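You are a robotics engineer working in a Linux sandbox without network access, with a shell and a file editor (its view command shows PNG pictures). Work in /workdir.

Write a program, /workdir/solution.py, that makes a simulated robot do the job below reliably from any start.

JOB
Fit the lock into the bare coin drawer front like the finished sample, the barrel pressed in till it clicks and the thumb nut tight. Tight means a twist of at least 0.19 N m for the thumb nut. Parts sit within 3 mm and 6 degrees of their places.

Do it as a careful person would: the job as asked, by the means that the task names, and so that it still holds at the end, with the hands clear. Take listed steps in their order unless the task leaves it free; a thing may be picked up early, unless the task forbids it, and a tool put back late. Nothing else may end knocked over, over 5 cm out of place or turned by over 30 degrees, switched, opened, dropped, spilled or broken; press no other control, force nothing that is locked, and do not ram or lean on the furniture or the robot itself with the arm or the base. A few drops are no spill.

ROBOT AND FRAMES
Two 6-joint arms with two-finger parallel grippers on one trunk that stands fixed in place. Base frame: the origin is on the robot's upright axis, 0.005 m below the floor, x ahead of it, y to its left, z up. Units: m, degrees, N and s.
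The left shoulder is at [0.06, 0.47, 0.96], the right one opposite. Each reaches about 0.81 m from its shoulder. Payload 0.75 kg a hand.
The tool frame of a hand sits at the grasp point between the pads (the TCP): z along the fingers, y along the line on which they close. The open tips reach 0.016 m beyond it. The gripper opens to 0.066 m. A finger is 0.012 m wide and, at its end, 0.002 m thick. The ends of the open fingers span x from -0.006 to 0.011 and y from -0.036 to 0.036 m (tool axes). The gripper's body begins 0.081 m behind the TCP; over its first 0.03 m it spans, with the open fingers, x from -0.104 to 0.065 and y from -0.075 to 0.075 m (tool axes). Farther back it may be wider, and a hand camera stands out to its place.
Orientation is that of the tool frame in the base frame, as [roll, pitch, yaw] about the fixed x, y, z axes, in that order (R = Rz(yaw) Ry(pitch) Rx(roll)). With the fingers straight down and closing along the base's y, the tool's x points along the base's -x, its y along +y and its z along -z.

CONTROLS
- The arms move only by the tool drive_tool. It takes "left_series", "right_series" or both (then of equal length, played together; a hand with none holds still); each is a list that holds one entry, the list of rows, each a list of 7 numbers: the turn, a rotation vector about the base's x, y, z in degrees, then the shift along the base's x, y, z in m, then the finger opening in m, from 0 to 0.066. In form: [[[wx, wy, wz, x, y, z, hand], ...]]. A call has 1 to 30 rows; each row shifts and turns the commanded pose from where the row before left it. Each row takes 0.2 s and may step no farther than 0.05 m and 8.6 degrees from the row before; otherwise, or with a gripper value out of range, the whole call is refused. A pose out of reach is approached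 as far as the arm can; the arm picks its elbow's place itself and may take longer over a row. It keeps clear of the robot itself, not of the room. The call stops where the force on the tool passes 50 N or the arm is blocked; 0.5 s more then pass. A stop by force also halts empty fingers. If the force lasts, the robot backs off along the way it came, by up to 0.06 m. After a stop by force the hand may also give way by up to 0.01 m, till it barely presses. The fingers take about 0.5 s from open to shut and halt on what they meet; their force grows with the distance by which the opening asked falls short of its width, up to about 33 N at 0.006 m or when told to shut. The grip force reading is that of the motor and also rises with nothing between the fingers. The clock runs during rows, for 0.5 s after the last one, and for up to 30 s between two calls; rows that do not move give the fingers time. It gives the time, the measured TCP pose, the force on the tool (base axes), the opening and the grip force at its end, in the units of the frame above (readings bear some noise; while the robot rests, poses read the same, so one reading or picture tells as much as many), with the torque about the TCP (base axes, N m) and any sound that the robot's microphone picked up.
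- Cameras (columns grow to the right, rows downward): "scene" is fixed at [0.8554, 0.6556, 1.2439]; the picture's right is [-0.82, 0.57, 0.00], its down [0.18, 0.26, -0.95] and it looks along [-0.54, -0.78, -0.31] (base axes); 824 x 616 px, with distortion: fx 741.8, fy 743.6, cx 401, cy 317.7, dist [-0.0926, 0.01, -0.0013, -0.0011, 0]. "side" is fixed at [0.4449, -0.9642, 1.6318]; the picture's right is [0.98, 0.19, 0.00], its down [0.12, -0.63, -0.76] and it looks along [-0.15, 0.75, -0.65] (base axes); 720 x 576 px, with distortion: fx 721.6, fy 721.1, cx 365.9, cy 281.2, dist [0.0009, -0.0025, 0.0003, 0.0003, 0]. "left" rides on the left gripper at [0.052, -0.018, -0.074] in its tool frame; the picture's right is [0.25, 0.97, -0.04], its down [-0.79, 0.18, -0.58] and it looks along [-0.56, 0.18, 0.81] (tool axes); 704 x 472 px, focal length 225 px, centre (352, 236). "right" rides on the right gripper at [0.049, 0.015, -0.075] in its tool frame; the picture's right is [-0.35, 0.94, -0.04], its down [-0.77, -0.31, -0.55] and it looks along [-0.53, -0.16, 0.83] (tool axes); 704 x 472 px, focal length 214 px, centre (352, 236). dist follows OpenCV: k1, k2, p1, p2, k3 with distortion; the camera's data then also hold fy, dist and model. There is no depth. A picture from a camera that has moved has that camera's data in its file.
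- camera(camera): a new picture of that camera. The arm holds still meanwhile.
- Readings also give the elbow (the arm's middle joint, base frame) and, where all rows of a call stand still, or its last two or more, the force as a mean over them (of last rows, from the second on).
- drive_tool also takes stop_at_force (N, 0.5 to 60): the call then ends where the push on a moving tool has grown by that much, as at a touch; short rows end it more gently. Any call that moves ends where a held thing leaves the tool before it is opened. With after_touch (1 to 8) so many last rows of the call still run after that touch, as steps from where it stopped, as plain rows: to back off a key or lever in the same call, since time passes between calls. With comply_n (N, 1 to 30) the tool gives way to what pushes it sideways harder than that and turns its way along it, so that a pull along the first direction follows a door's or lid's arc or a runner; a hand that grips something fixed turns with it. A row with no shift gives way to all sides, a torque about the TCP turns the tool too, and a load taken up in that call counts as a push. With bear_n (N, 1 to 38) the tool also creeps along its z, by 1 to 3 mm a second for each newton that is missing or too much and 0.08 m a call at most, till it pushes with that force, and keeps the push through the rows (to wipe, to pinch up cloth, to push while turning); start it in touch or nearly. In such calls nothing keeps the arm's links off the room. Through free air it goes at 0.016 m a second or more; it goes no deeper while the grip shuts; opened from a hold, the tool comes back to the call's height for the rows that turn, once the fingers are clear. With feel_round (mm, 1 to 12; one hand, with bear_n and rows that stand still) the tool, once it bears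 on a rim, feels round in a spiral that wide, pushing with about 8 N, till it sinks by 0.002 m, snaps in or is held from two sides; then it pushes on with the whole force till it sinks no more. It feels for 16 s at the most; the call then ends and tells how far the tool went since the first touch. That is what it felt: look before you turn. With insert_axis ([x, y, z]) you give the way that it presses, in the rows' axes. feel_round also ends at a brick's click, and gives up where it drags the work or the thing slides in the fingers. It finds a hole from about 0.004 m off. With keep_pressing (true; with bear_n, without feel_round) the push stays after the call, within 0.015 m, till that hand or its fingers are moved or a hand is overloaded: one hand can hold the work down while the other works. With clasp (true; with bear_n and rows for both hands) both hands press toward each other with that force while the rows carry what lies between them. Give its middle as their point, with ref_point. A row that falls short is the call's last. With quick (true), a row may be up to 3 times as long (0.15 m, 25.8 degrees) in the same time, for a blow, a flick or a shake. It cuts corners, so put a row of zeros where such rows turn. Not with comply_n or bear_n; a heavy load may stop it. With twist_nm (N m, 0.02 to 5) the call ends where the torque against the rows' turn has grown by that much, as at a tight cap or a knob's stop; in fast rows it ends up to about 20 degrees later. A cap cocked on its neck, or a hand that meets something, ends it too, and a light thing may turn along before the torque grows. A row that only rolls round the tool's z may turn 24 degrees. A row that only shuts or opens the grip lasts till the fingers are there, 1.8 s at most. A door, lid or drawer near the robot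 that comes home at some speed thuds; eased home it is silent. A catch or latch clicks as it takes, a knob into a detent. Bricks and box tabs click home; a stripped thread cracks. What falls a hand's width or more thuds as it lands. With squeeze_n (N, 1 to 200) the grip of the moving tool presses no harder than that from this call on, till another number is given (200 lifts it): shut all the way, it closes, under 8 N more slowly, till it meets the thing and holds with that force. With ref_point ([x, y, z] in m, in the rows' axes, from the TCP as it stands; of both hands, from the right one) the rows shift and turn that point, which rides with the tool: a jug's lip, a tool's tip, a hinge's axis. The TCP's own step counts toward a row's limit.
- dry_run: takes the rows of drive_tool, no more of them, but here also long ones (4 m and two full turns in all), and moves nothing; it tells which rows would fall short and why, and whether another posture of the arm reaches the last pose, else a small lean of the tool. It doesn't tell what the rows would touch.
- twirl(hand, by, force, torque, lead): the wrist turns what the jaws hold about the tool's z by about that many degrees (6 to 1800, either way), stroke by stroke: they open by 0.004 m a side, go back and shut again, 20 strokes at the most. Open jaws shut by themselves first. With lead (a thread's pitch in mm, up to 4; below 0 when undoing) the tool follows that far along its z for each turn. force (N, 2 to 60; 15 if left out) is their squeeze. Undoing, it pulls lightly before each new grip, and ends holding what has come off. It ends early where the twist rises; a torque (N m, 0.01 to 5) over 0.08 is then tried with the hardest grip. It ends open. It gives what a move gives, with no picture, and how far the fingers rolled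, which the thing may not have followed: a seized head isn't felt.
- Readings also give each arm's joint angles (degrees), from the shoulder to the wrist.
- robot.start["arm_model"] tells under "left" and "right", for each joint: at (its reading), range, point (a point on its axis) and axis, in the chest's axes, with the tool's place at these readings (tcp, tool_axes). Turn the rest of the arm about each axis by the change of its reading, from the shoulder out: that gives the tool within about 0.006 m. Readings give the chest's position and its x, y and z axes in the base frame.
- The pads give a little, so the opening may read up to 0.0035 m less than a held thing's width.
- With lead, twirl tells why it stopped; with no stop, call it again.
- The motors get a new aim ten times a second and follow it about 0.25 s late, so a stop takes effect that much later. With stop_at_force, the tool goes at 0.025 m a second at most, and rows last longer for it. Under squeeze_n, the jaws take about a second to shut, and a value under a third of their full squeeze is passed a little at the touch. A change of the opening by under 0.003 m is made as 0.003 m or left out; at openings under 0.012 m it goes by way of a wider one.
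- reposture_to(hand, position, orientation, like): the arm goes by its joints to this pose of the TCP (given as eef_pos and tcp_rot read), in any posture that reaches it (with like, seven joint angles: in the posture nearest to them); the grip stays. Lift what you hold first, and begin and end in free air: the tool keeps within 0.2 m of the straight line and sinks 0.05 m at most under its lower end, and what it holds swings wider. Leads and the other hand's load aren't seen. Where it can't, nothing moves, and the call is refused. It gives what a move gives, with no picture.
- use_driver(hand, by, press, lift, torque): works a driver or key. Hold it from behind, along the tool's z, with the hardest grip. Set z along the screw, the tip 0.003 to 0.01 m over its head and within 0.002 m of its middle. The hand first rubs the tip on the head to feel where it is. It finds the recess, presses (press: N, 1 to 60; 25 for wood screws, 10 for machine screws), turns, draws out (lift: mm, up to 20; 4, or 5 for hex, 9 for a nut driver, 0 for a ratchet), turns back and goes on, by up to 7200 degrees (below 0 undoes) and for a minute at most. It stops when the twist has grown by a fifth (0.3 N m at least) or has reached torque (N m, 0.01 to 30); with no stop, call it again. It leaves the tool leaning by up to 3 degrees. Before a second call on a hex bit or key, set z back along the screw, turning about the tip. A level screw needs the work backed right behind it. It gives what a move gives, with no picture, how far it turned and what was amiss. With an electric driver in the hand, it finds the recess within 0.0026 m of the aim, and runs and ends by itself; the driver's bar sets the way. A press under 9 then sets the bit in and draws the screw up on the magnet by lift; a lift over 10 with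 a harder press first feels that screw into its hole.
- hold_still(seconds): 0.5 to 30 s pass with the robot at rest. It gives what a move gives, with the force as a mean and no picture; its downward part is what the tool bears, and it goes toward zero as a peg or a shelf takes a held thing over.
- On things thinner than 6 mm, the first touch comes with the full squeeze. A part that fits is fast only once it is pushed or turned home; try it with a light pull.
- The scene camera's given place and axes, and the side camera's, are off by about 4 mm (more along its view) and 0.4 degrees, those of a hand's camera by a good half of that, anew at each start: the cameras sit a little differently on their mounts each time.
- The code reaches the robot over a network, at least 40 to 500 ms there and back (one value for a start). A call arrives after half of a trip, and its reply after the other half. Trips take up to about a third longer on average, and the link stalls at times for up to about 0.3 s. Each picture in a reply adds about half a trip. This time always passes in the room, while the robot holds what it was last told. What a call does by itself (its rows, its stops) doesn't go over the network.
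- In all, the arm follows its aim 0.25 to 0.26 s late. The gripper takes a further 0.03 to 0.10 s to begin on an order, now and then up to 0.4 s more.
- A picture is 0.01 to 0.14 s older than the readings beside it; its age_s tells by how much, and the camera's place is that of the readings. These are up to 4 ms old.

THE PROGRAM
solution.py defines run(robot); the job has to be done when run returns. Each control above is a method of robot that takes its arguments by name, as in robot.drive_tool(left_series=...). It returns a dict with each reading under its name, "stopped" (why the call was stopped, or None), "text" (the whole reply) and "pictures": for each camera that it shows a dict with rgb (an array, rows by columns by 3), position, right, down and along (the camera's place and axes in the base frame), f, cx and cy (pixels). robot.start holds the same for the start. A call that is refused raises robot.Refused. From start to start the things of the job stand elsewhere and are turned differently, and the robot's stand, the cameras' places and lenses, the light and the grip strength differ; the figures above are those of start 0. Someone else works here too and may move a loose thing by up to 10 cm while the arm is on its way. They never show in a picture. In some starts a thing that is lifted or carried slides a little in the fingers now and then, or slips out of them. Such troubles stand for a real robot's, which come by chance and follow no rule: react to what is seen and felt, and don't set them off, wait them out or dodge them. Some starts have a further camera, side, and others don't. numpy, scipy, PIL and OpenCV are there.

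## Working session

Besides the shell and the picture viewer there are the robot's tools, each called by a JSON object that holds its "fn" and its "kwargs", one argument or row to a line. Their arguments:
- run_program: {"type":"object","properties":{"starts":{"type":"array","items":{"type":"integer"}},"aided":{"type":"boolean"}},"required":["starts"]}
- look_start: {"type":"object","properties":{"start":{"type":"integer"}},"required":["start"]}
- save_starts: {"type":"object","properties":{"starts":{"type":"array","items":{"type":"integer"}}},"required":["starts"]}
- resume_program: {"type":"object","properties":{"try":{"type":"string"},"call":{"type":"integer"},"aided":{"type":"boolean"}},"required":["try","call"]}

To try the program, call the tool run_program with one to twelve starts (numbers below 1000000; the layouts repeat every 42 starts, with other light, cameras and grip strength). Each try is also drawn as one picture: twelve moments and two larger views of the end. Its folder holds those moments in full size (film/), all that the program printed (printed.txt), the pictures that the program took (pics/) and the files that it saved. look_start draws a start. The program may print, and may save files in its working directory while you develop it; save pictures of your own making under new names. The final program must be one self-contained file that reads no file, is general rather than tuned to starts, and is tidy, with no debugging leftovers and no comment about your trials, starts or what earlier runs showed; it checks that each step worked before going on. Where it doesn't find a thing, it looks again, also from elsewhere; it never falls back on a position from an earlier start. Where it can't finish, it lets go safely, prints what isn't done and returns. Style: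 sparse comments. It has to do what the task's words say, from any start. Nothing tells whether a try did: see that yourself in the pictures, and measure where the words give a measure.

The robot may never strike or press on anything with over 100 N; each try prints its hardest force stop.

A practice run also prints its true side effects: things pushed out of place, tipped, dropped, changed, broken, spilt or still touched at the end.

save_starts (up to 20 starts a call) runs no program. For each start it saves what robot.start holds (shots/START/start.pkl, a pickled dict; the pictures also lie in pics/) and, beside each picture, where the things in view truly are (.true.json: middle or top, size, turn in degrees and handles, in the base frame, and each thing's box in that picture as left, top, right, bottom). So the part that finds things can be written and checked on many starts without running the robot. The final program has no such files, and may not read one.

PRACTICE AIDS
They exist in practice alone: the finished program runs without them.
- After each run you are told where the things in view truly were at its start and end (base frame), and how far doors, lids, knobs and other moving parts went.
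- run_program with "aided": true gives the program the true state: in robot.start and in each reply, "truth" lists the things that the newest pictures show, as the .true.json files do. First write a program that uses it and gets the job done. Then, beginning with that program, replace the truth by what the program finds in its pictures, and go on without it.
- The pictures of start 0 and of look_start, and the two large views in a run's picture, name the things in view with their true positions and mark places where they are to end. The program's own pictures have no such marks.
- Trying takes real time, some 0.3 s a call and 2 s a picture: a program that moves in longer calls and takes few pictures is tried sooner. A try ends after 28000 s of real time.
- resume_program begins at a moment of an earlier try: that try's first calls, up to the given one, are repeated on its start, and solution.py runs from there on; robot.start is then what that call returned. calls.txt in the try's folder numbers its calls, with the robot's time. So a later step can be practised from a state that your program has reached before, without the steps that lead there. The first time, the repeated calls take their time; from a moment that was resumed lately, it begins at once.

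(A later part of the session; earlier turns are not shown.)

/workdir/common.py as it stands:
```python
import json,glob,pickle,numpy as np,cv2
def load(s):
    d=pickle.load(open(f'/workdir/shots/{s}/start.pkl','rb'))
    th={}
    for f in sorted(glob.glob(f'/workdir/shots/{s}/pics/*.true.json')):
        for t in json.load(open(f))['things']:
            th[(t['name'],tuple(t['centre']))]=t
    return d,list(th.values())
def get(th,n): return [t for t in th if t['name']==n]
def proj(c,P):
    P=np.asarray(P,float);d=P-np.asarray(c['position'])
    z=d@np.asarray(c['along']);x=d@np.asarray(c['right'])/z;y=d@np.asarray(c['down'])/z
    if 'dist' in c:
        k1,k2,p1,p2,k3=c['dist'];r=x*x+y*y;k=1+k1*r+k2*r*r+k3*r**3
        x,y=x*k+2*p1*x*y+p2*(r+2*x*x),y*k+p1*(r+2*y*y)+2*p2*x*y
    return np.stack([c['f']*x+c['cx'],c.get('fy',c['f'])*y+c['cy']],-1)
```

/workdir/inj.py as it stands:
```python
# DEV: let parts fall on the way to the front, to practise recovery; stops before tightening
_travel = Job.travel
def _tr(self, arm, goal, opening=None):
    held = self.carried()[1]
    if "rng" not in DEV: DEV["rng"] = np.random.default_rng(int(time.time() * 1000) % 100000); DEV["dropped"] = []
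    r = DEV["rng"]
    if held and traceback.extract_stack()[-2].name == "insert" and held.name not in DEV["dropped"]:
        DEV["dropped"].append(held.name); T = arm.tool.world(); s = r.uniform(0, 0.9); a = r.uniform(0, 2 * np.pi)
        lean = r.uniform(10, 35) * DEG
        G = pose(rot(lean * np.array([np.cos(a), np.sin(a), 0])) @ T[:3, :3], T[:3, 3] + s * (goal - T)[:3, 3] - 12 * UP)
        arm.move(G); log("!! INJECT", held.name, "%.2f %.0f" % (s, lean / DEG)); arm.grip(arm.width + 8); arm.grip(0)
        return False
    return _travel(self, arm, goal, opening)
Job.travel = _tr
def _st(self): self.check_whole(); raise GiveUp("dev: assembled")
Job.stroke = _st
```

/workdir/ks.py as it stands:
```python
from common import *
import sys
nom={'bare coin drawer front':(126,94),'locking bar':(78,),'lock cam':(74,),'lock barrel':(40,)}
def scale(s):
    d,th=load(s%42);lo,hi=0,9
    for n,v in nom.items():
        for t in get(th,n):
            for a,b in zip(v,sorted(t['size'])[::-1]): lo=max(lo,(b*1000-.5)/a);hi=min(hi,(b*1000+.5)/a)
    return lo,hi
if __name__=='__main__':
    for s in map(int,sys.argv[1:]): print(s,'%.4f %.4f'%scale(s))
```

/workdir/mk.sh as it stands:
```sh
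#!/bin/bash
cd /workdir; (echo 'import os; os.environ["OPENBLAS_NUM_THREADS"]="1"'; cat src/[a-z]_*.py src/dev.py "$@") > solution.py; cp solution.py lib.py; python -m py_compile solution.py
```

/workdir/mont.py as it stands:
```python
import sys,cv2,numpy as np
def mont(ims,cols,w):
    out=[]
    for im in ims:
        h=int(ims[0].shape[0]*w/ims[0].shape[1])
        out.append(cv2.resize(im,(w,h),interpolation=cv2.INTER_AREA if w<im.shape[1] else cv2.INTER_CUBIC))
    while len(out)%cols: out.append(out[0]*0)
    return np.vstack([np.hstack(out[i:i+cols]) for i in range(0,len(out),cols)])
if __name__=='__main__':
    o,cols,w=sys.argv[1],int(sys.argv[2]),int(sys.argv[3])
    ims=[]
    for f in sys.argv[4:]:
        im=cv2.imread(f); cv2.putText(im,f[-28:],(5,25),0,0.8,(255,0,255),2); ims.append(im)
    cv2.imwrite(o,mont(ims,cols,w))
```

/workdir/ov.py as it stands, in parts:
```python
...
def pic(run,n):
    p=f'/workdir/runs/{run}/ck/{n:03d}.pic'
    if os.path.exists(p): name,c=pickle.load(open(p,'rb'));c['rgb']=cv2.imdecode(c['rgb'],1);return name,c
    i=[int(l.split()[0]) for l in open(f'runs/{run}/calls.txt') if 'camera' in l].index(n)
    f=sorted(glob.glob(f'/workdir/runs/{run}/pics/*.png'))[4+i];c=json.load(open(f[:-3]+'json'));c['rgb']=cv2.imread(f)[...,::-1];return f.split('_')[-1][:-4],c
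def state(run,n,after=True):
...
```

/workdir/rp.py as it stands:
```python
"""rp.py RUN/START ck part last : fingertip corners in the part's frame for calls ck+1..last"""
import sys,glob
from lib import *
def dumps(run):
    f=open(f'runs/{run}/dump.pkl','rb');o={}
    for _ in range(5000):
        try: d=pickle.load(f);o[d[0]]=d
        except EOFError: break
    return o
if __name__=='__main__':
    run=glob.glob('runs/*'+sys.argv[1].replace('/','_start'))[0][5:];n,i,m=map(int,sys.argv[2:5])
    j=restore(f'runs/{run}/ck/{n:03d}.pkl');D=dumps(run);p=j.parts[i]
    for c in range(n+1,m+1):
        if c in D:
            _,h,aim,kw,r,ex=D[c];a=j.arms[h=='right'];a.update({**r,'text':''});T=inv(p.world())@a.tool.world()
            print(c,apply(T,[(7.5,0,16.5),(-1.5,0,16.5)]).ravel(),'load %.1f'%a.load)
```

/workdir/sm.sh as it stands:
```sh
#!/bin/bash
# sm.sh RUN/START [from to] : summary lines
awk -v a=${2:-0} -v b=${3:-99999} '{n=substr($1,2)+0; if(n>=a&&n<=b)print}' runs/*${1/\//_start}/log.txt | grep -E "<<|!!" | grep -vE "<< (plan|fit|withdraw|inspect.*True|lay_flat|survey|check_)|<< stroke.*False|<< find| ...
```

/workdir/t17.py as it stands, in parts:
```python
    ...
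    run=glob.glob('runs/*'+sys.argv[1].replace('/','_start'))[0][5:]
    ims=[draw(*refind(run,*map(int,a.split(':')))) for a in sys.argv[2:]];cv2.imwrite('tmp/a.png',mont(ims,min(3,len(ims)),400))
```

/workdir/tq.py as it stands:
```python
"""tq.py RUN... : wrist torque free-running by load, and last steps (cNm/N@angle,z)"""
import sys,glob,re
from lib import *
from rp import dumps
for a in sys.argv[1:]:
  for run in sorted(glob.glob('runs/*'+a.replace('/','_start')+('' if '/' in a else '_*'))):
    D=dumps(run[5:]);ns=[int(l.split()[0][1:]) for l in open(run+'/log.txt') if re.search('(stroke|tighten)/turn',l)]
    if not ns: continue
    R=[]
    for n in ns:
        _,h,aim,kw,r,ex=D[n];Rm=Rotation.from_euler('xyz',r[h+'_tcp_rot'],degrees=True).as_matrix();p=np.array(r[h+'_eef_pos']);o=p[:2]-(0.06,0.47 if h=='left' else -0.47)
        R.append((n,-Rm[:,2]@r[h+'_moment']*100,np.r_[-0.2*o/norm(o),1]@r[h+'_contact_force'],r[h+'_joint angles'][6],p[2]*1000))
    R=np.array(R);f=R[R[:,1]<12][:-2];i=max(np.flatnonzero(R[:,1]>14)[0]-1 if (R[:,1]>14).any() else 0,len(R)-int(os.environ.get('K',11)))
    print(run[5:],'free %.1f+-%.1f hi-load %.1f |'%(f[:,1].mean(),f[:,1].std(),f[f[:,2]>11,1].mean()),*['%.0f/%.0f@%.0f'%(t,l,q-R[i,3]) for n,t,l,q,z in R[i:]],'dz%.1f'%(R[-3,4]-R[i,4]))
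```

{"fn": "run_program", "kwargs": {
  "starts": [0,7,17,25,26,31,32,34,35,37,38,39],
  "aided": true
}}

```text
start 0: the program ran to its end; ended at 1045 s after 821 calls; force stops 0; side effects: none; picture: runs/030_start0/film.png
truly, at the start (base frame, m): bare coin drawer front middle [0.503, 0.043, 0.874], turned -107.0 degrees; locking bar middle [0.425, -0.1, 0.88], turned -155.0 degrees; locking bar middle [0.498, -0.106, 0.88], turned 21.0 degrees; lock cam middle [0.448, -0.232, 0.881], turned -101.0 degrees; lock barrel middle [0.484, -0.156, 0.89], turned 2.0 degrees; thumb nut middle [0.44, -0.146, 0.877], turned -63.0 degrees; lock sample middle [0.506, 0.245, 0.894], turned -87.0 degrees; green parts tray middle [0.461, -0.154, 0.872], turned -100.0 degrees
truly, at the end (base frame, m): bare coin drawer front middle [0.435, 0.084, 0.874], turned -121.0 degrees; locking bar middle [0.442, 0.042, 0.888], turned -121.0 degrees; locking bar middle [0.428, 0.127, 0.888], turned 60.0 degrees; lock cam middle [0.435, 0.084, 0.892], turned 56.0 degrees; lock barrel middle [0.435, 0.084, 0.89], turned 57.0 degrees; thumb nut middle [0.436, 0.084, 0.903], turned 164.0 degrees; lock sample middle [0.507, 0.248, 0.894], turned -88.0 degrees; green parts tray middle [0.461, -0.154, 0.872], turned -100.0 degrees
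The lock is fitted and its nut is tight.

start 7: the program ran to its end; ended at 788 s after 589 calls; force stops 0; side effects: none; picture: runs/030_start7/film.png
truly, at the start (base frame, m): bare coin drawer front middle [0.472, -0.014, 0.862], turned -70.0 degrees; locking bar middle [0.4, -0.163, 0.868], turned 139.0 degrees; locking bar middle [0.453, -0.183, 0.868], turned -81.0 degrees; lock cam middle [0.408, -0.307, 0.869], turned -108.0 degrees; lock barrel middle [0.424, -0.259, 0.877], turned -99.0 degrees; thumb nut middle [0.392, -0.232, 0.864], turned 110.0 degrees; lock sample middle [0.422, 0.186, 0.881], turned -70.0 degrees; green parts tray middle [0.414, -0.228, 0.861], turned -96.0 degrees; room key card middle [0.596, 0.057, 0.854], turned -42.0 degrees; laundry token middle [0.622, -0.064, 0.858], turned 177.0 degrees; dollar coin middle [0.614, -0.098, 0.858], turned 120.0 degrees; room key card middle [0.608, 0.174, 0.854], turned -145.0 degrees; laundry token middle [0.607, -0.138, 0.858], turned 105.0 degrees; quarter coin middle [0.652, -0.066, 0.858], turned 98.0 degrees; quarter coin middle [0.646, -0.097, 0.858], turned 13.0 degrees; quarter coin middle [0.636, -0.129, 0.858], turned 135.0 degrees
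truly, at the end (base frame, m): bare coin drawer front middle [0.357, 0.025, 0.862], turned -93.0 degrees; locking bar middle [0.332, 0.057, 0.876], turned 88.0 degrees; locking bar middle [0.383, -0.007, 0.876], turned -93.0 degrees; lock cam middle [0.357, 0.025, 0.879], turned -94.0 degrees; lock barrel middle [0.357, 0.025, 0.877], turned -95.0 degrees; thumb nut middle [0.357, 0.025, 0.889], turned -116.0 degrees; green parts tray middle [0.414, -0.228, 0.861], turned -96.0 degrees; lock sample middle [0.421, 0.189, 0.881], turned -72.0 degrees; laundry token middle [0.614, -0.194, 0.858], turned 99.0 degrees; room key card middle [0.608, 0.174, 0.854], turned -145.0 degrees; laundry token middle [0.62, -0.164, 0.858], turned -114.0 degrees; laundry token middle [0.607, -0.138, 0.858], turned 105.0 degrees
The lock is fitted and its nut is tight.

start 17: the program ran to its end; ended at 1007 s after 767 calls; force stops 0; side effects: none; picture: runs/030_start17/film.png
truly, at the start (base frame, m): 
truly, at the end (base frame, m): 
The lock is fitted and its nut is tight.

start 25: the program ran to its end; ended at 722 s after 625 calls; force stops 0; side effects: none; picture: runs/030_start25/film.png
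truly, at the start (base frame, m): 
truly, at the end (base frame, m): 
The lock is fitted and its nut is tight.

start 26: the program ran to its end; ended at 1045 s after 728 calls; force stops 0; side effects: none; picture: runs/030_start26/film.png
truly, at the start (base frame, m): bare coin drawer front middle [0.433, 0.145, 0.872], turned -108.0 degrees; locking bar middle [0.389, -0.036, 0.878], turned 142.0 degrees; locking bar middle [0.432, -0.001, 0.878], turned 128.0 degrees; lock cam middle [0.395, -0.161, 0.879], turned 75.0 degrees; lock barrel middle [0.431, -0.099, 0.888], turned -177.0 degrees; thumb nut middle [0.343, -0.105, 0.875], turned 175.0 degrees; green parts tray middle [0.406, -0.076, 0.871], turned -94.0 degrees; lock sample middle [0.403, 0.362, 0.892], turned -89.0 degrees; room key card middle [0.547, 0.227, 0.864], turned -26.0 degrees; laundry token middle [0.594, 0.059, 0.869], turned -172.0 degrees; dollar coin middle [0.592, 0.027, 0.869], turned 131.0 degrees; quarter coin middle [0.624, 0.063, 0.869], turned 109.0 degrees; laundry token middle [0.591, -0.01, 0.869], turned 116.0 degrees; quarter coin middle [0.624, 0.034, 0.869], turned 24.0 degrees; laundry token middle [0.608, -0.058, 0.869], turned 110.0 degrees; room key card middle [0.557, 0.4, 0.864], turned -87.0 degrees
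truly, at the end (base frame, m): bare coin drawer front middle [0.431, 0.148, 0.872], turned -108.0 degrees; locking bar middle [0.415, 0.186, 0.886], turned 73.0 degrees; locking bar middle [0.448, 0.109, 0.886], turned -108.0 degrees; lock cam middle [0.431, 0.148, 0.89], turned -107.0 degrees; lock barrel middle [0.431, 0.148, 0.888], turned -108.0 degrees; thumb nut middle [0.431, 0.148, 0.901], turned 168.0 degrees; lock sample middle [0.403, 0.362, 0.892], turned -89.0 degrees; room key card middle [0.557, 0.4, 0.864], turned -87.0 degrees; room key card middle [0.547, 0.227, 0.864], turned -26.0 degrees; green parts tray middle [0.407, -0.075, 0.871], turned -94.0 degrees
The lock is fitted and its nut is tight.

start 31: the program ran to its end; ended at 1095 s after 836 calls; force stops 0; side effects: none; picture: runs/030_start31/film.png
truly, at the start (base frame, m): bare coin drawer front middle [0.414, 0.097, 0.863], turned -115.0 degrees; locking bar middle [0.351, -0.07, 0.869], turned -71.0 degrees; locking bar middle [0.408, -0.061, 0.869], turned -75.0 degrees; lock cam middle [0.392, -0.2, 0.87], turned 90.0 degrees; lock barrel middle [0.425, -0.159, 0.878], turned -76.0 degrees; thumb nut middle [0.349, -0.135, 0.865], turned 133.0 degrees; green parts tray middle [0.398, -0.12, 0.862], turned -96.0 degrees; laundry token middle [0.58, -0.079, 0.859], turned 99.0 degrees; lock sample middle [0.42, 0.353, 0.881], turned -83.0 degrees; laundry token middle [0.573, -0.024, 0.859], turned 105.0 degrees; laundry token middle [0.586, -0.05, 0.859], turned -114.0 degrees; dollar coin middle [0.581, 0.015, 0.859], turned 120.0 degrees; laundry token middle [0.589, 0.049, 0.859], turned 177.0 degrees; laundry token middle [0.617, -0.082, 0.859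], turned -46.0 degrees; room key card middle [0.578, 0.229, 0.855], turned -54.0 degrees; quarter coin middle [0.602, -0.016, 0.859], turned 135.0 degrees
truly, at the end (base frame, m): bare coin drawer front middle [0.413, 0.108, 0.863], turned -131.0 degrees; locking bar middle [0.412, 0.067, 0.876], turned -132.0 degrees; locking bar middle [0.414, 0.147, 0.876], turned 49.0 degrees; lock cam middle [0.413, 0.107, 0.88], turned -133.0 degrees; lock barrel middle [0.414, 0.107, 0.878], turned 46.0 degrees; thumb nut middle [0.414, 0.107, 0.889], turned 125.0 degrees; lock sample middle [0.42, 0.353, 0.881], turned -83.0 degrees; green parts tray middle [0.399, -0.119, 0.862], turned -96.0 degrees; room key card middle [0.588, 0.382, 0.855], turned -158.0 degrees; room key card middle [0.578, 0.229, 0.855], turned -54.0 degrees
The lock is fitted and its nut is tight.

start 32: the program ran to its end; ended at 917 s after 708 calls; force stops 0; side effects: none; picture: runs/030_start32/film.png
truly, at the start (base frame, m): bare coin drawer front middle [0.434, 0.101, 0.868], turned -97.0 degrees; locking bar middle [0.397, -0.052, 0.875], turned -134.0 degrees; locking bar middle [0.468, -0.064, 0.875], turned 94.0 degrees; lock cam middle [0.452, -0.189, 0.876], turned 98.0 degrees; lock barrel middle [0.475, -0.146, 0.884], turned 86.0 degrees; thumb nut middle [0.429, -0.12, 0.871], turned 100.0 degrees; lock sample middle [0.381, 0.351, 0.887], turned -90.0 degrees; green parts tray middle [0.447, -0.111, 0.868], turned -84.0 degrees; laundry token middle [0.623, 0.075, 0.865], turned -171.0 degrees; dollar coin middle [0.622, 0.04, 0.865], turned 132.0 degrees; room key card middle [0.621, 0.192, 0.861], turned 150.0 degrees; laundry token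 middle [0.622, -0.001, 0.865], turned 117.0 degrees; room key card middle [0.579, 0.33, 0.861], turned -73.0 degrees
truly, at the end (base frame, m): bare coin drawer front middle [0.346, 0.139, 0.868], turned -113.0 degrees; locking bar middle [0.359, 0.1, 0.882], turned -113.0 degrees; locking bar middle [0.334, 0.176, 0.882], turned 68.0 degrees; lock cam middle [0.347, 0.138, 0.886], turned 68.0 degrees; lock barrel middle [0.346, 0.138, 0.883], turned 156.0 degrees; thumb nut middle [0.347, 0.138, 0.896], turned -30.0 degrees; lock sample middle [0.381, 0.351, 0.887], turned -90.0 degrees; room key card middle [0.579, 0.33, 0.861], turned -73.0 degrees; green parts tray middle [0.449, -0.111, 0.868], turned -84.0 degrees; room key card middle [0.621, 0.192, 0.861], turned 150.0 degrees; dosing cup middle [0.695, 0.347, 0.894], turned 62.0 degrees
The lock is fitted and its nut is tight.

start 34: the program ran to its end; ended at 1311 s after 997 calls; force stops 0; side effects: none; picture: runs/030_start34/film.png
truly, at the start (base frame, m): bare coin drawer front middle [0.463, 0.13, 0.87], turned -132.0 degrees; locking bar middle [0.463, -0.078, 0.877], turned 88.0 degrees; locking bar middle [0.49, -0.058, 0.877], turned 92.0 degrees; lock cam middle [0.44, -0.194, 0.877], turned 74.0 degrees; lock barrel middle [0.467, -0.145, 0.886], turned 50.0 degrees; thumb nut middle [0.429, -0.136, 0.873], turned 70.0 degrees; green parts tray middle [0.461, -0.114, 0.869], turned -108.0 degrees; laundry token middle [0.644, -0.063, 0.867], turned 98.0 degrees; lock sample middle [0.491, 0.374, 0.89], turned -83.0 degrees; laundry token middle [0.638, -0.005, 0.867], turned 104.0 degrees; laundry token middle [0.651, -0.032, 0.867], turned -115.0 degrees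; dollar coin middle [0.647, 0.036, 0.867], turned 119.0 degrees; laundry token middle [0.685, -0.067, 0.867], turned -47.0 degrees; laundry token middle [0.656, 0.071, 0.867], turned 176.0 degrees; quarter coin middle [0.669, 0.003, 0.867], turned 134.0 degrees
truly, at the end (base frame, m): bare coin drawer front middle [0.468, 0.14, 0.87], turned -137.0 degrees; locking bar middle [0.462, 0.098, 0.885], turned -138.0 degrees; locking bar middle [0.473, 0.181, 0.885], turned 43.0 degrees; lock cam middle [0.468, 0.14, 0.889], turned 40.0 degrees; lock barrel middle [0.468, 0.14, 0.886], turned -50.0 degrees; thumb nut middle [0.468, 0.14, 0.899], turned -29.0 degrees; lock sample middle [0.491, 0.374, 0.89], turned -83.0 degrees; green parts tray middle [0.462, -0.113, 0.869], turned -108.0 degrees; room key card middle [0.649, 0.407, 0.862], turned -123.0 degrees
The lock is fitted and its nut is tight.

start 35: the program ran to its end; ended at 899 s after 596 calls; force stops 0; side effects: none; picture: runs/030_start35/film.png
truly, at the start (base frame, m): bare coin drawer front middle [0.461, -0.007, 0.874], turned -71.0 degrees; locking bar middle [0.408, -0.219, 0.88], turned 86.0 degrees; locking bar middle [0.455, -0.25, 0.88], turned -125.0 degrees; lock cam middle [0.414, -0.376, 0.88], turned 53.0 degrees; lock barrel middle [0.471, -0.315, 0.889], turned 110.0 degrees; thumb nut middle [0.418, -0.308, 0.876], turned 153.0 degrees; green parts tray middle [0.431, -0.303, 0.872], turned -102.0 degrees; laundry token middle [0.628, -0.249, 0.871], turned 95.0 degrees; lock sample middle [0.518, 0.227, 0.893], turned -75.0 degrees; laundry token middle [0.625, -0.192, 0.871], turned 101.0 degrees; laundry token middle [0.636, -0.219, 0.871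], turned -118.0 degrees; dollar coin middle [0.636, -0.153, 0.871], turned 116.0 degrees; quarter coin middle [0.654, -0.186, 0.871], turned 131.0 degrees; laundry token middle [0.665, -0.254, 0.871], turned -50.0 degrees; laundry token middle [0.646, -0.119, 0.871], turned 173.0 degrees; coin tray middle [0.665, -0.186, 0.873], turned 85.0 degrees
truly, at the end (base frame, m): bare coin drawer front middle [0.405, -0.066, 0.874], turned -73.0 degrees; locking bar middle [0.44, -0.088, 0.887], turned -73.0 degrees; locking bar middle [0.371, -0.044, 0.887], turned 107.0 degrees; lock cam middle [0.405, -0.066, 0.891], turned 107.0 degrees; lock barrel middle [0.405, -0.066, 0.889], turned 107.0 degrees; thumb nut middle [0.405, -0.066, 0.901], turned -123.0 degrees; green parts tray middle [0.431, -0.303, 0.872], turned -102.0 degrees; lock sample middle [0.518, 0.227, 0.893], turned -75.0 degrees; laundry token middle [0.628, -0.249, 0.871], turned 95.0 degrees; laundry token middle [0.636, -0.219, 0.871], turned -118.0 degrees; laundry token middle [0.625, -0.192, 0.871], turned 101.0 degrees
The lock is fitted and its nut is tight.

start 37: the program ran to its end; ended at 978 s after 716 calls; force stops 0; side effects: none; picture: runs/030_start37/film.png
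truly, at the start (base frame, m): bare coin drawer front middle [0.461, 0.109, 0.876], turned -65.0 degrees; locking bar middle [0.448, -0.076, 0.882], turned 90.0 degrees; locking bar middle [0.515, -0.078, 0.882], turned -96.0 degrees; lock cam middle [0.474, -0.2, 0.882], turned -83.0 degrees; lock barrel middle [0.497, -0.158, 0.891], turned 125.0 degrees; thumb nut middle [0.432, -0.168, 0.878], turned 0.0 degrees; lock sample middle [0.424, 0.299, 0.895], turned -109.0 degrees; green parts tray middle [0.474, -0.125, 0.875], turned -89.0 degrees; room key card middle [0.632, 0.223, 0.868], turned 160.0 degrees; dollar coin middle [0.64, 0.012, 0.873], turned 121.0 degrees; laundry token middle [0.648, 0.044, 0.873], turned 178.0 degrees; laundry token middle [0.633, -0.025, 0.873], turned 106.0 degrees
truly, at the end (base frame, m): bare coin drawer front middle [0.46, 0.114, 0.876], turned -128.0 degrees; locking bar middle [0.458, 0.154, 0.89], turned 52.0 degrees; locking bar middle [0.462, 0.074, 0.89], turned -128.0 degrees; lock cam middle [0.46, 0.113, 0.893], turned 50.0 degrees; lock barrel middle [0.46, 0.114, 0.891], turned 140.0 degrees; thumb nut middle [0.46, 0.114, 0.903], turned 116.0 degrees; lock sample middle [0.424, 0.299, 0.895], turned -109.0 degrees; green parts tray middle [0.474, -0.125, 0.875], turned -89.0 degrees; room key card middle [0.652, 0.297, 0.868], turned -113.0 degrees; room key card middle [0.632, 0.223, 0.868], turned 160.0 degrees
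The lock is fitted and its nut is tight.

start 38: the program ran to its end; ended at 1150 s after 879 calls; force stops 0; side effects: none; picture: runs/030_start38/film.png
truly, at the start (base frame, m): bare coin drawer front middle [0.417, 0.179, 0.871], turned -85.0 degrees; locking bar middle [0.388, -0.056, 0.877], turned 28.0 degrees; locking bar middle [0.453, -0.065, 0.877], turned -92.0 degrees; lock cam middle [0.403, -0.181, 0.878], turned 106.0 degrees; lock barrel middle [0.438, -0.136, 0.887], turned -167.0 degrees; thumb nut middle [0.351, -0.119, 0.874], turned 128.0 degrees; green parts tray middle [0.416, -0.103, 0.87], turned -97.0 degrees; lock sample middle [0.421, 0.369, 0.89], turned -82.0 degrees; laundry token middle [0.578, -0.042, 0.868], turned 86.0 degrees; dollar coin middle [0.601, 0.051, 0.868], turned 107.0 degrees; laundry token middle [0.585, 0.014, 0.868], turned 92.0 degrees; laundry token middle [0.591, -0.015, 0.868], turned -127.0 degrees; laundry token middle [0.616, 0.082, 0.868], turned 164.0 degrees; room key card middle [0.6, 0.317, 0.863], turned -130.0 degrees; laundry token middle [0.613, -0.053, 0.868], turned -59.0 degrees; room key card middle [0.637, 0.238, 0.863], turned -27.0 degrees
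truly, at the end (base frame, m): bare coin drawer front middle [0.413, 0.183, 0.871], turned -86.0 degrees; locking bar middle [0.385, 0.212, 0.885], turned 94.0 degrees; locking bar middle [0.443, 0.154, 0.885], turned -86.0 degrees; lock cam middle [0.413, 0.183, 0.889], turned -87.0 degrees; lock barrel middle [0.413, 0.183, 0.886], turned 92.0 degrees; thumb nut middle [0.413, 0.183, 0.899], turned -44.0 degrees; lock sample middle [0.421, 0.369, 0.89], turned -82.0 degrees; green parts tray middle [0.417, -0.103, 0.87], turned -97.0 degrees; room key card middle [0.6, 0.317, 0.863], turned -130.0 degrees; room key card middle [0.637, 0.238, 0.863], turned -27.0 degrees
The lock is fitted and its nut is tight.

start 39: the program ran to its end; ended at 993 s after 820 calls; force stops 0; side effects: none; picture: runs/030_start39/film.png
truly, at the start (base frame, m): bare coin drawer front middle [0.401, 0.122, 0.873], turned -66.0 degrees; locking bar middle [0.395, -0.041, 0.879], turned 32.0 degrees; locking bar middle [0.447, -0.041, 0.879], turned 89.0 degrees; lock cam middle [0.444, -0.196, 0.88], turned 105.0 degrees; lock barrel middle [0.48, -0.126, 0.888], turned 111.0 degrees; thumb nut middle [0.391, -0.149, 0.876], turned 12.0 degrees; green parts tray middle [0.43, -0.114, 0.872], turned -84.0 degrees; room key card middle [0.534, 0.177, 0.866], turned 97.0 degrees; laundry token middle [0.595, -0.071, 0.87], turned 100.0 degrees; lock sample middle [0.427, 0.368, 0.891], turned -112.0 degrees; laundry token middle [0.588, -0.013, 0.87], turned 106.0 degrees; laundry token middle [0.601, -0.04, 0.87], turned -114.0 degrees; laundry token middle [0.634, -0.073, 0.87], turned -45.0 degrees; dollar coin middle [0.595, 0.029, 0.87], turned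 120.0 degrees; quarter coin middle [0.618, -0.004, 0.87], turned 136.0 degrees; laundry token middle [0.603, 0.064, 0.87], turned 178.0 degrees
truly, at the end (base frame, m): bare coin drawer front middle [0.391, 0.14, 0.873], turned -175.0 degrees; locking bar middle [0.365, 0.112, 0.886], turned -175.0 degrees; locking bar middle [0.417, 0.167, 0.886], turned 5.0 degrees; lock cam middle [0.392, 0.14, 0.89], turned -175.0 degrees; lock barrel middle [0.392, 0.14, 0.888], turned 93.0 degrees; thumb nut middle [0.392, 0.14, 0.899], turned -170.0 degrees; lock sample middle [0.427, 0.368, 0.891], turned -112.0 degrees; green parts tray middle [0.43, -0.114, 0.872], turned -84.0 degrees; room key card middle [0.594, 0.358, 0.866], turned -100.0 degrees; room key card middle [0.534, 0.177, 0.866], turned 97.0 degrees; lint brush middle [0.65, 0.226, 0.884], turned 47.0 degrees
The lock is fitted and its nut is tight.
```

```bash
cd /workdir && cp -r src old/src_030; cat > ev.sh <<'E'
#!/bin/bash
# ev.sh RUN : only the unusual events of each try
for d in runs/$1_start*; do s=${d##*start}; echo -n "[$s] "; N=200 ./sm.sh $1/$s | tr '#' '\n' | grep -vE "^[0-9]+ (pick|down) . [a-z]+ *$|insert . [a-z]+ \[|stroke|^ *$" | sed -E 's/ TRUE.*//; s/ \[[^]]*\] -?[0-9]+( |$)/ /' | tr '\n' ';' | cut -c1-${C:-700}; echo; done
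E
chmod +x ev.sh; ./ev.sh 030; K=16 python tq.py 030 | sed -E 's/ hi-load [-0-9.]+//; s/@-?[0-9]+//g' | cut -c1-200; ls runs/030_start17/film | tr '\n' ' '
cat > endv.py <<'E'
"""endv.py RUN/START.. : last hand picture of each try"""
import sys,glob,pickle,cv2,numpy as np
from mont import mont
ims=[]
for a in sys.argv[1:]:
  for run in sorted(glob.glob('runs/'+(a.replace('/','_start') if '/' in a else a+'_*'))):
    f=max((f for f in glob.glob(run+'/pics/*.png') if 'left' in f or 'right' in f),key=lambda f:int(f.split('/')[-1].split('_')[0]))
    o=cv2.resize(cv2.imread(f)[30:250,230:490],None,fx=1.6,fy=1.6,interpolation=cv2.INTER_CUBIC);cv2.putText(o,run.split('start')[1],(5,22),0,.7,(0,0,255),2);ims.append(o)
cv2.imwrite('tmp/a.png',mont(ims,min(4,len(ims)),ims[0].shape[1]))
E
python endv.py 030/17 030/25 030/0 030/34
```

```text
[0] 36 draw_near ;807 rise/move !! None ['left: row 4 (row 4: the arm is stretched; short by 0.003 m and 0.0 degrees)'] ;813 upright [0.2 0.1 29.0 -1.2 0.1 -0.0] turns 7.33 ;

[17] 288 guide/nudge !! SLIP ;294 search cam ;760 upright [0.4 -0.8 29.1 0.1 0.3 0.0] turns 7.19 ;

[25] 40 draw_near ;617 upright [0.5 0.1 29.6 0.3 -0.6 -0.0] turns 6.10 ;

[26] 253 travel/move !! SLIP ;258 search cam ;720 upright [0.1 0.3 29.4 -0.1 -0.4 0.0] turns 6.98 ;

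[31] 118 press_shoulders L ;748 upright False [-1.5 0.1 29.2 -1.2 -0.9 0.0] turns 6.89 ;828 upright [-0.4 0.6 28.7 -0.3 -0.3 -0.0] turns 7.12 ;

[32] 12 search front ;700 upright [-0.2 -0.1 29.2 -0.1 -0.7 0.0] turns 5.43 ;

[34] 17 pick R barrel False ;21 search barrel ;24 pick R barrel False ;28 inspect barrel False TIPPED1 ;36 search barrel ;72 guide/nudge !! None ['right: row 1 (row 1: the arm is stretched; short by 0.004 m and 1.0 degrees)'] ;74 guide/nudge !! None ['right: row 1 (row 1: the arm is stretched; short by 0.005 m and 0.0 degrees)'] ;179 pick R bar False ;184 search bar ;391 pick R bar False ;396 search bar ;416 pick R bar False ;421 search bar PROP0;458 search bar ;536 search cam PROP10;565 search cam ;985 upright [-0.1 0.3 29.4 -0.3 -0.0 -0.0] turns 5.29 ;

[35] 36 draw_near ;588 upright [0.4 -0.0 30.0 -0.1 0.4 -0.0] turns 6.89 ;

[37] 702 upright [0.2 0.1 29.0 0.4 -0.1 -0.0] turns 5.68 ;709 search front ;

[38] 27 rise/move !! SLIP ;28 pick R barrel False ;32 search barrel ;50 rise/move !! SLIP ;51 pick R barrel False ;57 search barrel TIPPED1;88 insert R barrel False TIPPED1 ;94 search barrel ;330 search cam PROP2;345 rise/move !! SLIP ;347 pick R cam False ;351 search cam PROP2;382 search cam ;871 upright [-0.1 -0.0 29.0 -0.1 0.0 0.0] turns 6.55 ;

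[39] 37 pick L barrel False ;43 search barrel ;756 upright False [2.1 0.9 29.7 0.1 0.9 0.0] turns 7.37 ;806 upright [-0.1 -0.4 29.8 0.2 0.3 0.0] turns 7.63 ;813 search front ;

[7] 42 draw_near ;553 upright False [2.0 0.4 29.2 0.8 0.6 0.0] turns 5.66 ;581 upright [-0.1 0.3 28.9 0.1 0.0 -0.0] turns 5.72 ;

030_start0 free 3.4+-2.3 | 1/10 17/13 23/19 12/21 17/24 23/24 24/23 28/24 34/23 38/24 37/23 31/25 38/25 36/32 -17/23 -20/16 dz-3.5
030_start17 free 6.4+-2.7 | 5/12 24/13 29/18 34/20 30/21 36/21 37/23 40/23 47/22 -4/18 -8/15 dz-5.4
030_start25 free 3.2+-2.4 | 38/13 38/19 30/19 21/21 19/23 23/26 12/15 33/11 40/16 35/20 25/21 30/27 35/29 34/32 5/29 1/25 dz-6.2
030_start26 free 1.4+-3.6 | 1/10 17/13 29/13 34/21 37/22 45/23 -17/20 -20/14 dz0.5
030_start31 free 0.9+-3.9 | 31/29 30/29 32/30 35/34 41/35 43/34 -10/27 -24/21 34/12 -5/14 26/12 1/10 27/9 50/11 -1/11 -12/12 dz7.8
030_start32 free 4.2+-3.4 | 3/13 17/13 24/19 27/21 26/22 30/25 36/22 39/23 40/24 46/24 -8/20 -21/15 dz-0.2
030_start34 free 3.8+-2.8 | 9/9 16/9 24/17 27/18 35/21 35/23 41/25 42/24 53/25 0/21 -3/15 dz0.1
030_start35 free 3.6+-2.1 | 11/10 17/12 15/14 21/19 15/23 17/24 21/24 27/24 33/23 38/23 37/24 44/23 -11/20 -10/15 dz-2.2
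030_start37 free 3.2+-2.6 | 29/32 11/23 12/9 21/10 28/17 30/20 26/24 30/29 35/32 37/32 31/32 39/32 30/33 35/31 -18/27 -18/22 dz2.5
030_start38 free 4.7+-3.3 | 10/11 26/10 26/15 33/19 6/21 37/19 47/10 -2/10 -7/11 dz0.8
030_start39 free 2.5+-3.5 | 13/10 18/12 26/18 29/21 26/22 28/23 29/24 29/23 33/24 33/24 36/28 39/30 39/32 36/33 -18/29 -27/22 dz-0.7
030_start7 free 3.3+-4.1 | 14/11 24/11 32/18 35/21 41/23 44/25 -14/16 -21/16 32/13 35/17 47/22 -10/20 -21/14 dz2.0
00_0s.png 01_38s.png 02_87s.png 03_121s.png 04_168s.png 05_235s.png 06_367s.png 07_506s.png 08_623s.png 09_731s.png 10_899s.png 11_1007s.png 
```

View /workdir/tmp/a.png

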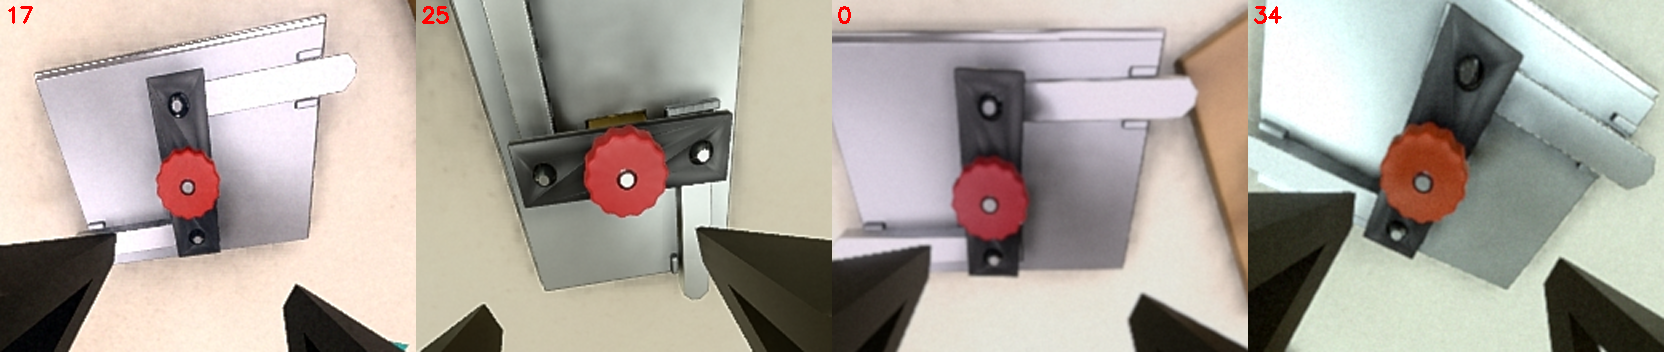

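```bash
cd /workdir && ./mk.sh inj.py && python fake.py 14 2>&1 | tail -2 | cut -c1-200
```

```text
The lock is fitted and its nut is tight.
14 438 4s Rp Ri Rp Ri Rp Ri Rp Ri Rp Ri ~x8
```

{"fn": "run_program", "kwargs": {
  "starts": [40,41,47,50,53,57,61,78],
  "aided": true
}}

```text
start 40: the program ran to its end; ended at 1174 s after 769 calls; force stops 0; side effects: none; picture: runs/031_start40/film.png
truly, at the start (base frame, m): bare coin drawer front middle [0.376, 0.193, 0.868], turned -108.0 degrees; locking bar middle [0.352, 0.011, 0.874], turned 14.0 degrees; locking bar middle [0.42, 0.006, 0.874], turned -67.0 degrees; lock cam middle [0.401, -0.12, 0.875], turned -53.0 degrees; lock barrel middle [0.41, -0.062, 0.883], turned 96.0 degrees; thumb nut middle [0.358, -0.042, 0.87], turned -26.0 degrees; green parts tray middle [0.391, -0.049, 0.867], turned -85.0 degrees; lock sample middle [0.378, 0.388, 0.886], turned -60.0 degrees; room key card middle [0.574, 0.256, 0.86], turned 94.0 degrees; room key card middle [0.533, 0.41, 0.86], turned -79.0 degrees; laundry token middle [0.579, 0.138, 0.864], turned -177.0 degrees; dollar coin middle [0.576, 0.102, 0.864], turned 126.0 degrees; laundry token middle [0.585, 0.005, 0.864], turned 105.0 degrees; quarter coin middle [0.607, 0.139, 0.864], turned 104.0 degrees; laundry token middle [0.573, 0.061, 0.864], turned 111.0 degrees; laundry token middle [0.588, 0.036, 0.864], turned -108.0 degrees
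truly, at the end (base frame, m): bare coin drawer front middle [0.376, 0.193, 0.868], turned -108.0 degrees; locking bar middle [0.347, 0.032, 0.874], turned 38.0 degrees; locking bar middle [0.418, 0.039, 0.874], turned -49.0 degrees; lock cam middle [0.44, -0.09, 0.875], turned -38.0 degrees; lock barrel middle [0.391, 0.091, 0.869], turned 21.0 degrees; thumb nut middle [0.371, -0.021, 0.87], turned -10.0 degrees; lock sample middle [0.378, 0.388, 0.886], turned -60.0 degrees; room key card middle [0.533, 0.41, 0.86], turned -79.0 degrees; room key card middle [0.574, 0.256, 0.86], turned 94.0 degrees; dosing cup middle [0.618, 0.428, 0.893], turned 35.0 degrees; green parts tray middle [0.409, -0.032, 0.867], turned -69.0 degrees; lint brush middle [0.657, 0.302, 0.878], turned 130.0 degrees; laundry token middle [0.579, 0.138, 0.864], turned -177.0 degrees
Stopped: the barrel would not go into its place. Still to do: fit the barrel, fit the bar, fit the bar, fit the cam, fit the nut, tighten the nut and check the lock

start 41: the program ran to its end; ended at 1028 s after 780 calls; force stops 0; side effects: none; picture: runs/031_start41/film.png
truly, at the start (base frame, m): bare coin drawer front middle [0.438, 0.14, 0.866], turned -111.0 degrees; locking bar middle [0.402, -0.047, 0.872], turned 136.0 degrees; locking bar middle [0.465, -0.039, 0.872], turned 94.0 degrees; lock cam middle [0.392, -0.191, 0.874], turned 83.0 degrees; lock barrel middle [0.433, -0.16, 0.881], turned 170.0 degrees; thumb nut middle [0.368, -0.114, 0.869], turned -119.0 degrees; green parts tray middle [0.409, -0.108, 0.866], turned -100.0 degrees; lock sample middle [0.458, 0.369, 0.884], turned -94.0 degrees; room key card middle [0.616, 0.241, 0.859], turned -72.0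 degrees; laundry token middle [0.592, -0.019, 0.863], turned 85.0 degrees; dollar coin middle [0.611, 0.012, 0.863], turned 100.0 degrees; laundry token middle [0.581, -0.069, 0.863], turned 79.0 degrees; laundry token middle [0.629, 0.039, 0.863], turned 157.0 degrees; laundry token middle [0.596, -0.046, 0.863], turned -134.0 degrees; quarter coin middle [0.621, -0.021, 0.863], turned 115.0 degrees; quarter coin middle [0.64, 0.003, 0.863], turned -7.0 degrees
truly, at the end (base frame, m): bare coin drawer front middle [0.438, 0.141, 0.866], turned -110.0 degrees; locking bar middle [0.425, 0.177, 0.879], turned 70.0 degrees; locking bar middle [0.453, 0.105, 0.879], turned -110.0 degrees; lock cam middle [0.438, 0.141, 0.883], turned 70.0 degrees; lock barrel middle [0.438, 0.141, 0.881], turned 70.0 degrees; thumb nut middle [0.438, 0.141, 0.899], turned -103.0 degrees; lock sample middle [0.458, 0.369, 0.884], turned -94.0 degrees; green parts tray middle [0.411, -0.101, 0.866], turned -101.0 degrees; room key card middle [0.616, 0.241, 0.859], turned -72.0 degrees; room key card middle [0.643, 0.332, 0.859], turned -98.0 degrees
Stopped: dev: assembled. Still to do: tighten the nut and check the lock

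start 47: the program ran to its end; ended at 269 s after 144 calls; force stops 0; side effects: cl barrel on the floor; picture: runs/031_start47/film.png
truly, at the start (base frame, m): bare coin drawer front middle [0.489, 0.116, 0.859], turned -92.0 degrees; locking bar middle [0.472, -0.132, 0.865], turned -21.0 degrees; locking bar middle [0.524, -0.095, 0.865], turned 103.0 degrees; lock cam middle [0.515, -0.262, 0.866], turned -116.0 degrees; lock barrel middle [0.533, -0.198, 0.875], turned 32.0 degrees; thumb nut middle [0.475, -0.181, 0.862], turned -61.0 degrees; lock sample middle [0.481, 0.285, 0.879], turned -96.0 degrees; green parts tray middle [0.498, -0.175, 0.858], turned -83.0 degrees; room key card middle [0.646, 0.127, 0.851], turned 73.0 degrees
truly, at the end (base frame, m): bare coin drawer front middle [0.42, 0.13, 0.859], turned -91.0 degrees; locking bar middle [0.472, -0.132, 0.865], turned -21.0 degrees; locking bar middle [0.524, -0.095, 0.865], turned 103.0 degrees; lock cam middle [0.515, -0.262, 0.866], turned -116.0 degrees; lock barrel middle [0.374, -0.061, 0.001], turned -80.0 degrees; thumb nut middle [0.475, -0.181, 0.862], turned -61.0 degrees; lock sample middle [0.481, 0.285, 0.879], turned -96.0 degrees; green parts tray middle [0.498, -0.175, 0.858], turned -83.0 degrees
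Stopped: the barrel was not found. Still to do: fit the barrel, fit the bar, fit the bar, fit the cam, fit the nut, tighten the nut and check the lock

start 50: the program ran to its end; ended at 244 s after 160 calls; force stops 0; side effects: cl barrel on the floor; picture: runs/031_start50/film.png
truly, at the start (base frame, m): bare coin drawer front middle [0.478, 0.078, 0.861], turned -92.0 degrees; locking bar middle [0.426, -0.175, 0.867], turned -98.0 degrees; locking bar middle [0.492, -0.135, 0.867], turned 98.0 degrees; lock cam middle [0.499, -0.286, 0.867], turned 109.0 degrees; lock barrel middle [0.51, -0.209, 0.877], turned 103.0 degrees; thumb nut middle [0.462, -0.228, 0.863], turned -176.0 degrees; lock sample middle [0.458, 0.263, 0.881], turned -71.0 degrees; room key card middle [0.598, 0.217, 0.853], turned -85.0 degrees; room key card middle [0.634, 0.096, 0.853], turned -71.0 degrees; green parts tray middle [0.477, -0.21, 0.859], turned -76.0 degrees
truly, at the end (base frame, m): bare coin drawer front middle [0.447, 0.098, 0.861], turned -91.0 degrees; locking bar middle [0.426, -0.175, 0.867], turned -98.0 degrees; locking bar middle [0.492, -0.135, 0.867], turned 98.0 degrees; lock cam middle [0.499, -0.286, 0.867], turned 109.0 degrees; thumb nut middle [0.462, -0.228, 0.863], turned -176.0 degrees; lock sample middle [0.458, 0.263, 0.881], turned -71.0 degrees; green parts tray middle [0.477, -0.21, 0.859], turned -76.0 degrees; room key card middle [0.598, 0.217, 0.853], turned -85.0 degrees; dosing cup middle [0.668, 0.274, 0.887], turned 41.0 degrees
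Stopped: the barrel was not found. Still to do: fit the barrel, fit the bar, fit the bar, fit the cam, fit the nut, tighten the nut and check the lock

start 53: the program ran to its end; ended at 857 s after 660 calls; force stops 0; side effects: none; picture: runs/031_start53/film.png
truly, at the start (base frame, m): bare coin drawer front middle [0.46, 0.165, 0.871], turned -78.0 degrees; locking bar middle [0.428, 0.001, 0.877], turned -139.0 degrees; locking bar middle [0.482, -0.024, 0.877], turned 8.0 degrees; lock cam middle [0.424, -0.141, 0.878], turned -104.0 degrees; lock barrel middle [0.463, -0.067, 0.886], turned 27.0 degrees; thumb nut middle [0.415, -0.072, 0.874], turned -137.0 degrees; green parts tray middle [0.436, -0.067, 0.87], turned -100.0 degrees; lock sample middle [0.484, 0.354, 0.89], turned -91.0 degrees; laundry token middle [0.629, -0.036, 0.868], turned 93.0 degrees; room key card middle [0.616, 0.221, 0.864], turned -66.0 degrees; laundry token middle [0.628, 0.018, 0.868], turned 99.0 degrees; laundry token middle [0.638, -0.008, 0.868], turned -120.0 degrees; dollar coin middle [0.64, 0.054, 0.868], turned 114.0 degrees; laundry token middle [0.651, 0.086, 0.868], turned 171.0 degrees
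truly, at the end (base frame, m): bare coin drawer front middle [0.465, 0.164, 0.871], turned -77.0 degrees; locking bar middle [0.497, 0.141, 0.885], turned -77.0 degrees; locking bar middle [0.433, 0.187, 0.885], turned 103.0 degrees; lock cam middle [0.465, 0.164, 0.888], turned 102.0 degrees; lock barrel middle [0.465, 0.164, 0.886], turned -167.0 degrees; thumb nut middle [0.465, 0.164, 0.904], turned -126.0 degrees; lock sample middle [0.484, 0.354, 0.89], turned -91.0 degrees; green parts tray middle [0.436, -0.066, 0.87], turned -100.0 degrees; room key card middle [0.645, 0.317, 0.864], turned 100.0 degrees; room key card middle [0.616, 0.221, 0.864], turned -66.0 degrees
Stopped: dev: assembled. Still to do: tighten the nut and check the lock

start 57: the program ran to its end; ended at 426 s after 367 calls; force stops 0; side effects: none; picture: runs/031_start57/film.png
truly, at the start (base frame, m): bare coin drawer front middle [0.529, -0.02, 0.859], turned -117.0 degrees; locking bar middle [0.476, -0.175, 0.865], turned -74.0 degrees; locking bar middle [0.538, -0.189, 0.865], turned 82.0 degrees; lock cam middle [0.499, -0.327, 0.866], turned 84.0 degrees; lock barrel middle [0.52, -0.264, 0.874], turned 89.0 degrees; thumb nut middle [0.475, -0.248, 0.862], turned -136.0 degrees; green parts tray middle [0.514, -0.247, 0.858], turned -100.0 degrees; lock sample middle [0.53, 0.17, 0.877], turned -103.0 degrees; laundry token middle [0.672, -0.179, 0.856], turned 95.0 degrees; laundry token middle [0.67, -0.231, 0.856], turned 89.0 degrees; laundry token middle [0.681, -0.205, 0.856], turned -124.0 degrees; dollar coin middle [0.686, -0.144, 0.856], turned 110.0 degrees
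truly, at the end (base frame, m): bare coin drawer front middle [0.478, -0.035, 0.859], turned -123.0 degrees; locking bar middle [0.484, -0.072, 0.872], turned -123.0 degrees; locking bar middle [0.473, 0.004, 0.872], turned 58.0 degrees; lock cam middle [0.499, -0.327, 0.866], turned 84.0 degrees; lock barrel middle [0.478, -0.036, 0.874], turned 58.0 degrees; thumb nut middle [0.475, -0.248, 0.862], turned -136.0 degrees; green parts tray middle [0.515, -0.247, 0.858], turned -100.0 degrees; lock sample middle [0.53, 0.17, 0.877], turned -103.0 degrees
Stopped: no arm can bring the cam to its place. Still to do: fit the cam, fit the nut, tighten the nut and check the lock

start 61: the program ran to its end; ended at 956 s after 784 calls; force stops 0; side effects: none; picture: runs/031_start61/film.png
truly, at the start (base frame, m): bare coin drawer front middle [0.407, 0.121, 0.862], turned -97.0 degrees; locking bar middle [0.38, -0.125, 0.868], turned 115.0 degrees; locking bar middle [0.431, -0.123, 0.868], turned 139.0 degrees; lock cam middle [0.397, -0.246, 0.867], turned 78.0 degrees; lock barrel middle [0.445, -0.176, 0.877], turned 139.0 degrees; thumb nut middle [0.349, -0.155, 0.864], turned 98.0 degrees; green parts tray middle [0.398, -0.161, 0.859], turned -94.0 degrees; lock sample middle [0.433, 0.341, 0.882], turned -96.0 degrees; laundry token middle [0.575, -0.12, 0.858], turned 86.0 degrees; laundry token middle [0.588, -0.094, 0.858], turned -128.0 degrees; laundry token middle [0.58, -0.067, 0.858], turned 91.0 degrees; room key card middle [0.594, 0.143, 0.853], turned -136.0 degrees; laundry token middle [0.613, -0.131, 0.858], turned -59.0 degrees; dollar coin middle [0.597, -0.034, 0.858], turned 106.0 degrees; quarter coin middle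 [0.612, -0.067, 0.858], turned 121.0 degrees; laundry token middle [0.612, -0.005, 0.858], turned 163.0 degrees
truly, at the end (base frame, m): bare coin drawer front middle [0.404, 0.124, 0.862], turned -97.0 degrees; locking bar middle [0.38, 0.159, 0.876], turned 83.0 degrees; locking bar middle [0.428, 0.088, 0.876], turned -97.0 degrees; lock cam middle [0.404, 0.124, 0.88], turned -97.0 degrees; lock barrel middle [0.404, 0.124, 0.878], turned -5.0 degrees; thumb nut middle [0.404, 0.124, 0.898], turned -101.0 degrees; lock sample middle [0.433, 0.341, 0.882], turned -96.0 degrees; green parts tray middle [0.399, -0.163, 0.859], turned -94.0 degrees; room key card middle [0.629, 0.306, 0.853], turned -157.0 degrees; laundry token middle [0.575, -0.12, 0.858], turned 86.0 degrees; room key card middle [0.594, 0.143, 0.853], turned -136.0 degrees
Stopped: dev: assembled. Still to do: tighten the nut and check the lock

start 78: the program ran to its end; ended at 750 s after 645 calls; force stops 0; side effects: none; picture: runs/031_start78/film.png
truly, at the start (base frame, m): bare coin drawer front middle [0.408, 0.139, 0.86], turned -108.0 degrees; locking bar middle [0.374, -0.093, 0.866], turned 111.0 degrees; locking bar middle [0.409, -0.093, 0.866], turned -84.0 degrees; lock cam middle [0.379, -0.21, 0.866], turned 82.0 degrees; lock barrel middle [0.415, -0.162, 0.876], turned 5.0 degrees; thumb nut middle [0.357, -0.16, 0.862], turned -145.0 degrees; green parts tray middle [0.39, -0.136, 0.858], turned -95.0 degrees; lock sample middle [0.432, 0.314, 0.88], turned -108.0 degrees; laundry token middle [0.59, 0.038, 0.856], turned -179.0 degrees; dollar coin middle [0.584, 0.007, 0.856], turned 123.0 degrees; room key card middle [0.566,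 0.235, 0.852], turned -139.0 degrees; laundry token middle [0.578, -0.03, 0.856], turned 109.0 degrees; quarter coin middle [0.621, 0.038, 0.856], turned 101.0 degrees; laundry token middle [0.593, -0.053, 0.856], turned -111.0 degrees; quarter coin middle [0.617, 0.009, 0.856], turned 16.0 degrees; quarter coin middle [0.608, -0.021, 0.856], turned 139.0 degrees
truly, at the end (base frame, m): bare coin drawer front middle [0.407, 0.14, 0.86], turned -107.0 degrees; locking bar middle [0.39, 0.179, 0.874], turned 73.0 degrees; locking bar middle [0.424, 0.102, 0.874], turned -107.0 degrees; lock cam middle [0.407, 0.14, 0.879], turned -107.0 degrees; lock barrel middle [0.408, 0.14, 0.876], turned -108.0 degrees; thumb nut middle [0.408, 0.139, 0.895], turned -66.0 degrees; lock sample middle [0.432, 0.314, 0.88], turned -108.0 degrees; green parts tray middle [0.39, -0.136, 0.858], turned -95.0 degrees; room key card middle [0.566, 0.235, 0.852], turned -139.0 degrees; room key card middle [0.602, 0.365, 0.852], turned -96.0 degrees; lint brush middle [0.656, 0.22, 0.869], turned 117.0 degrees
Stopped: dev: assembled. Still to do: tighten the nut and check the lock
```

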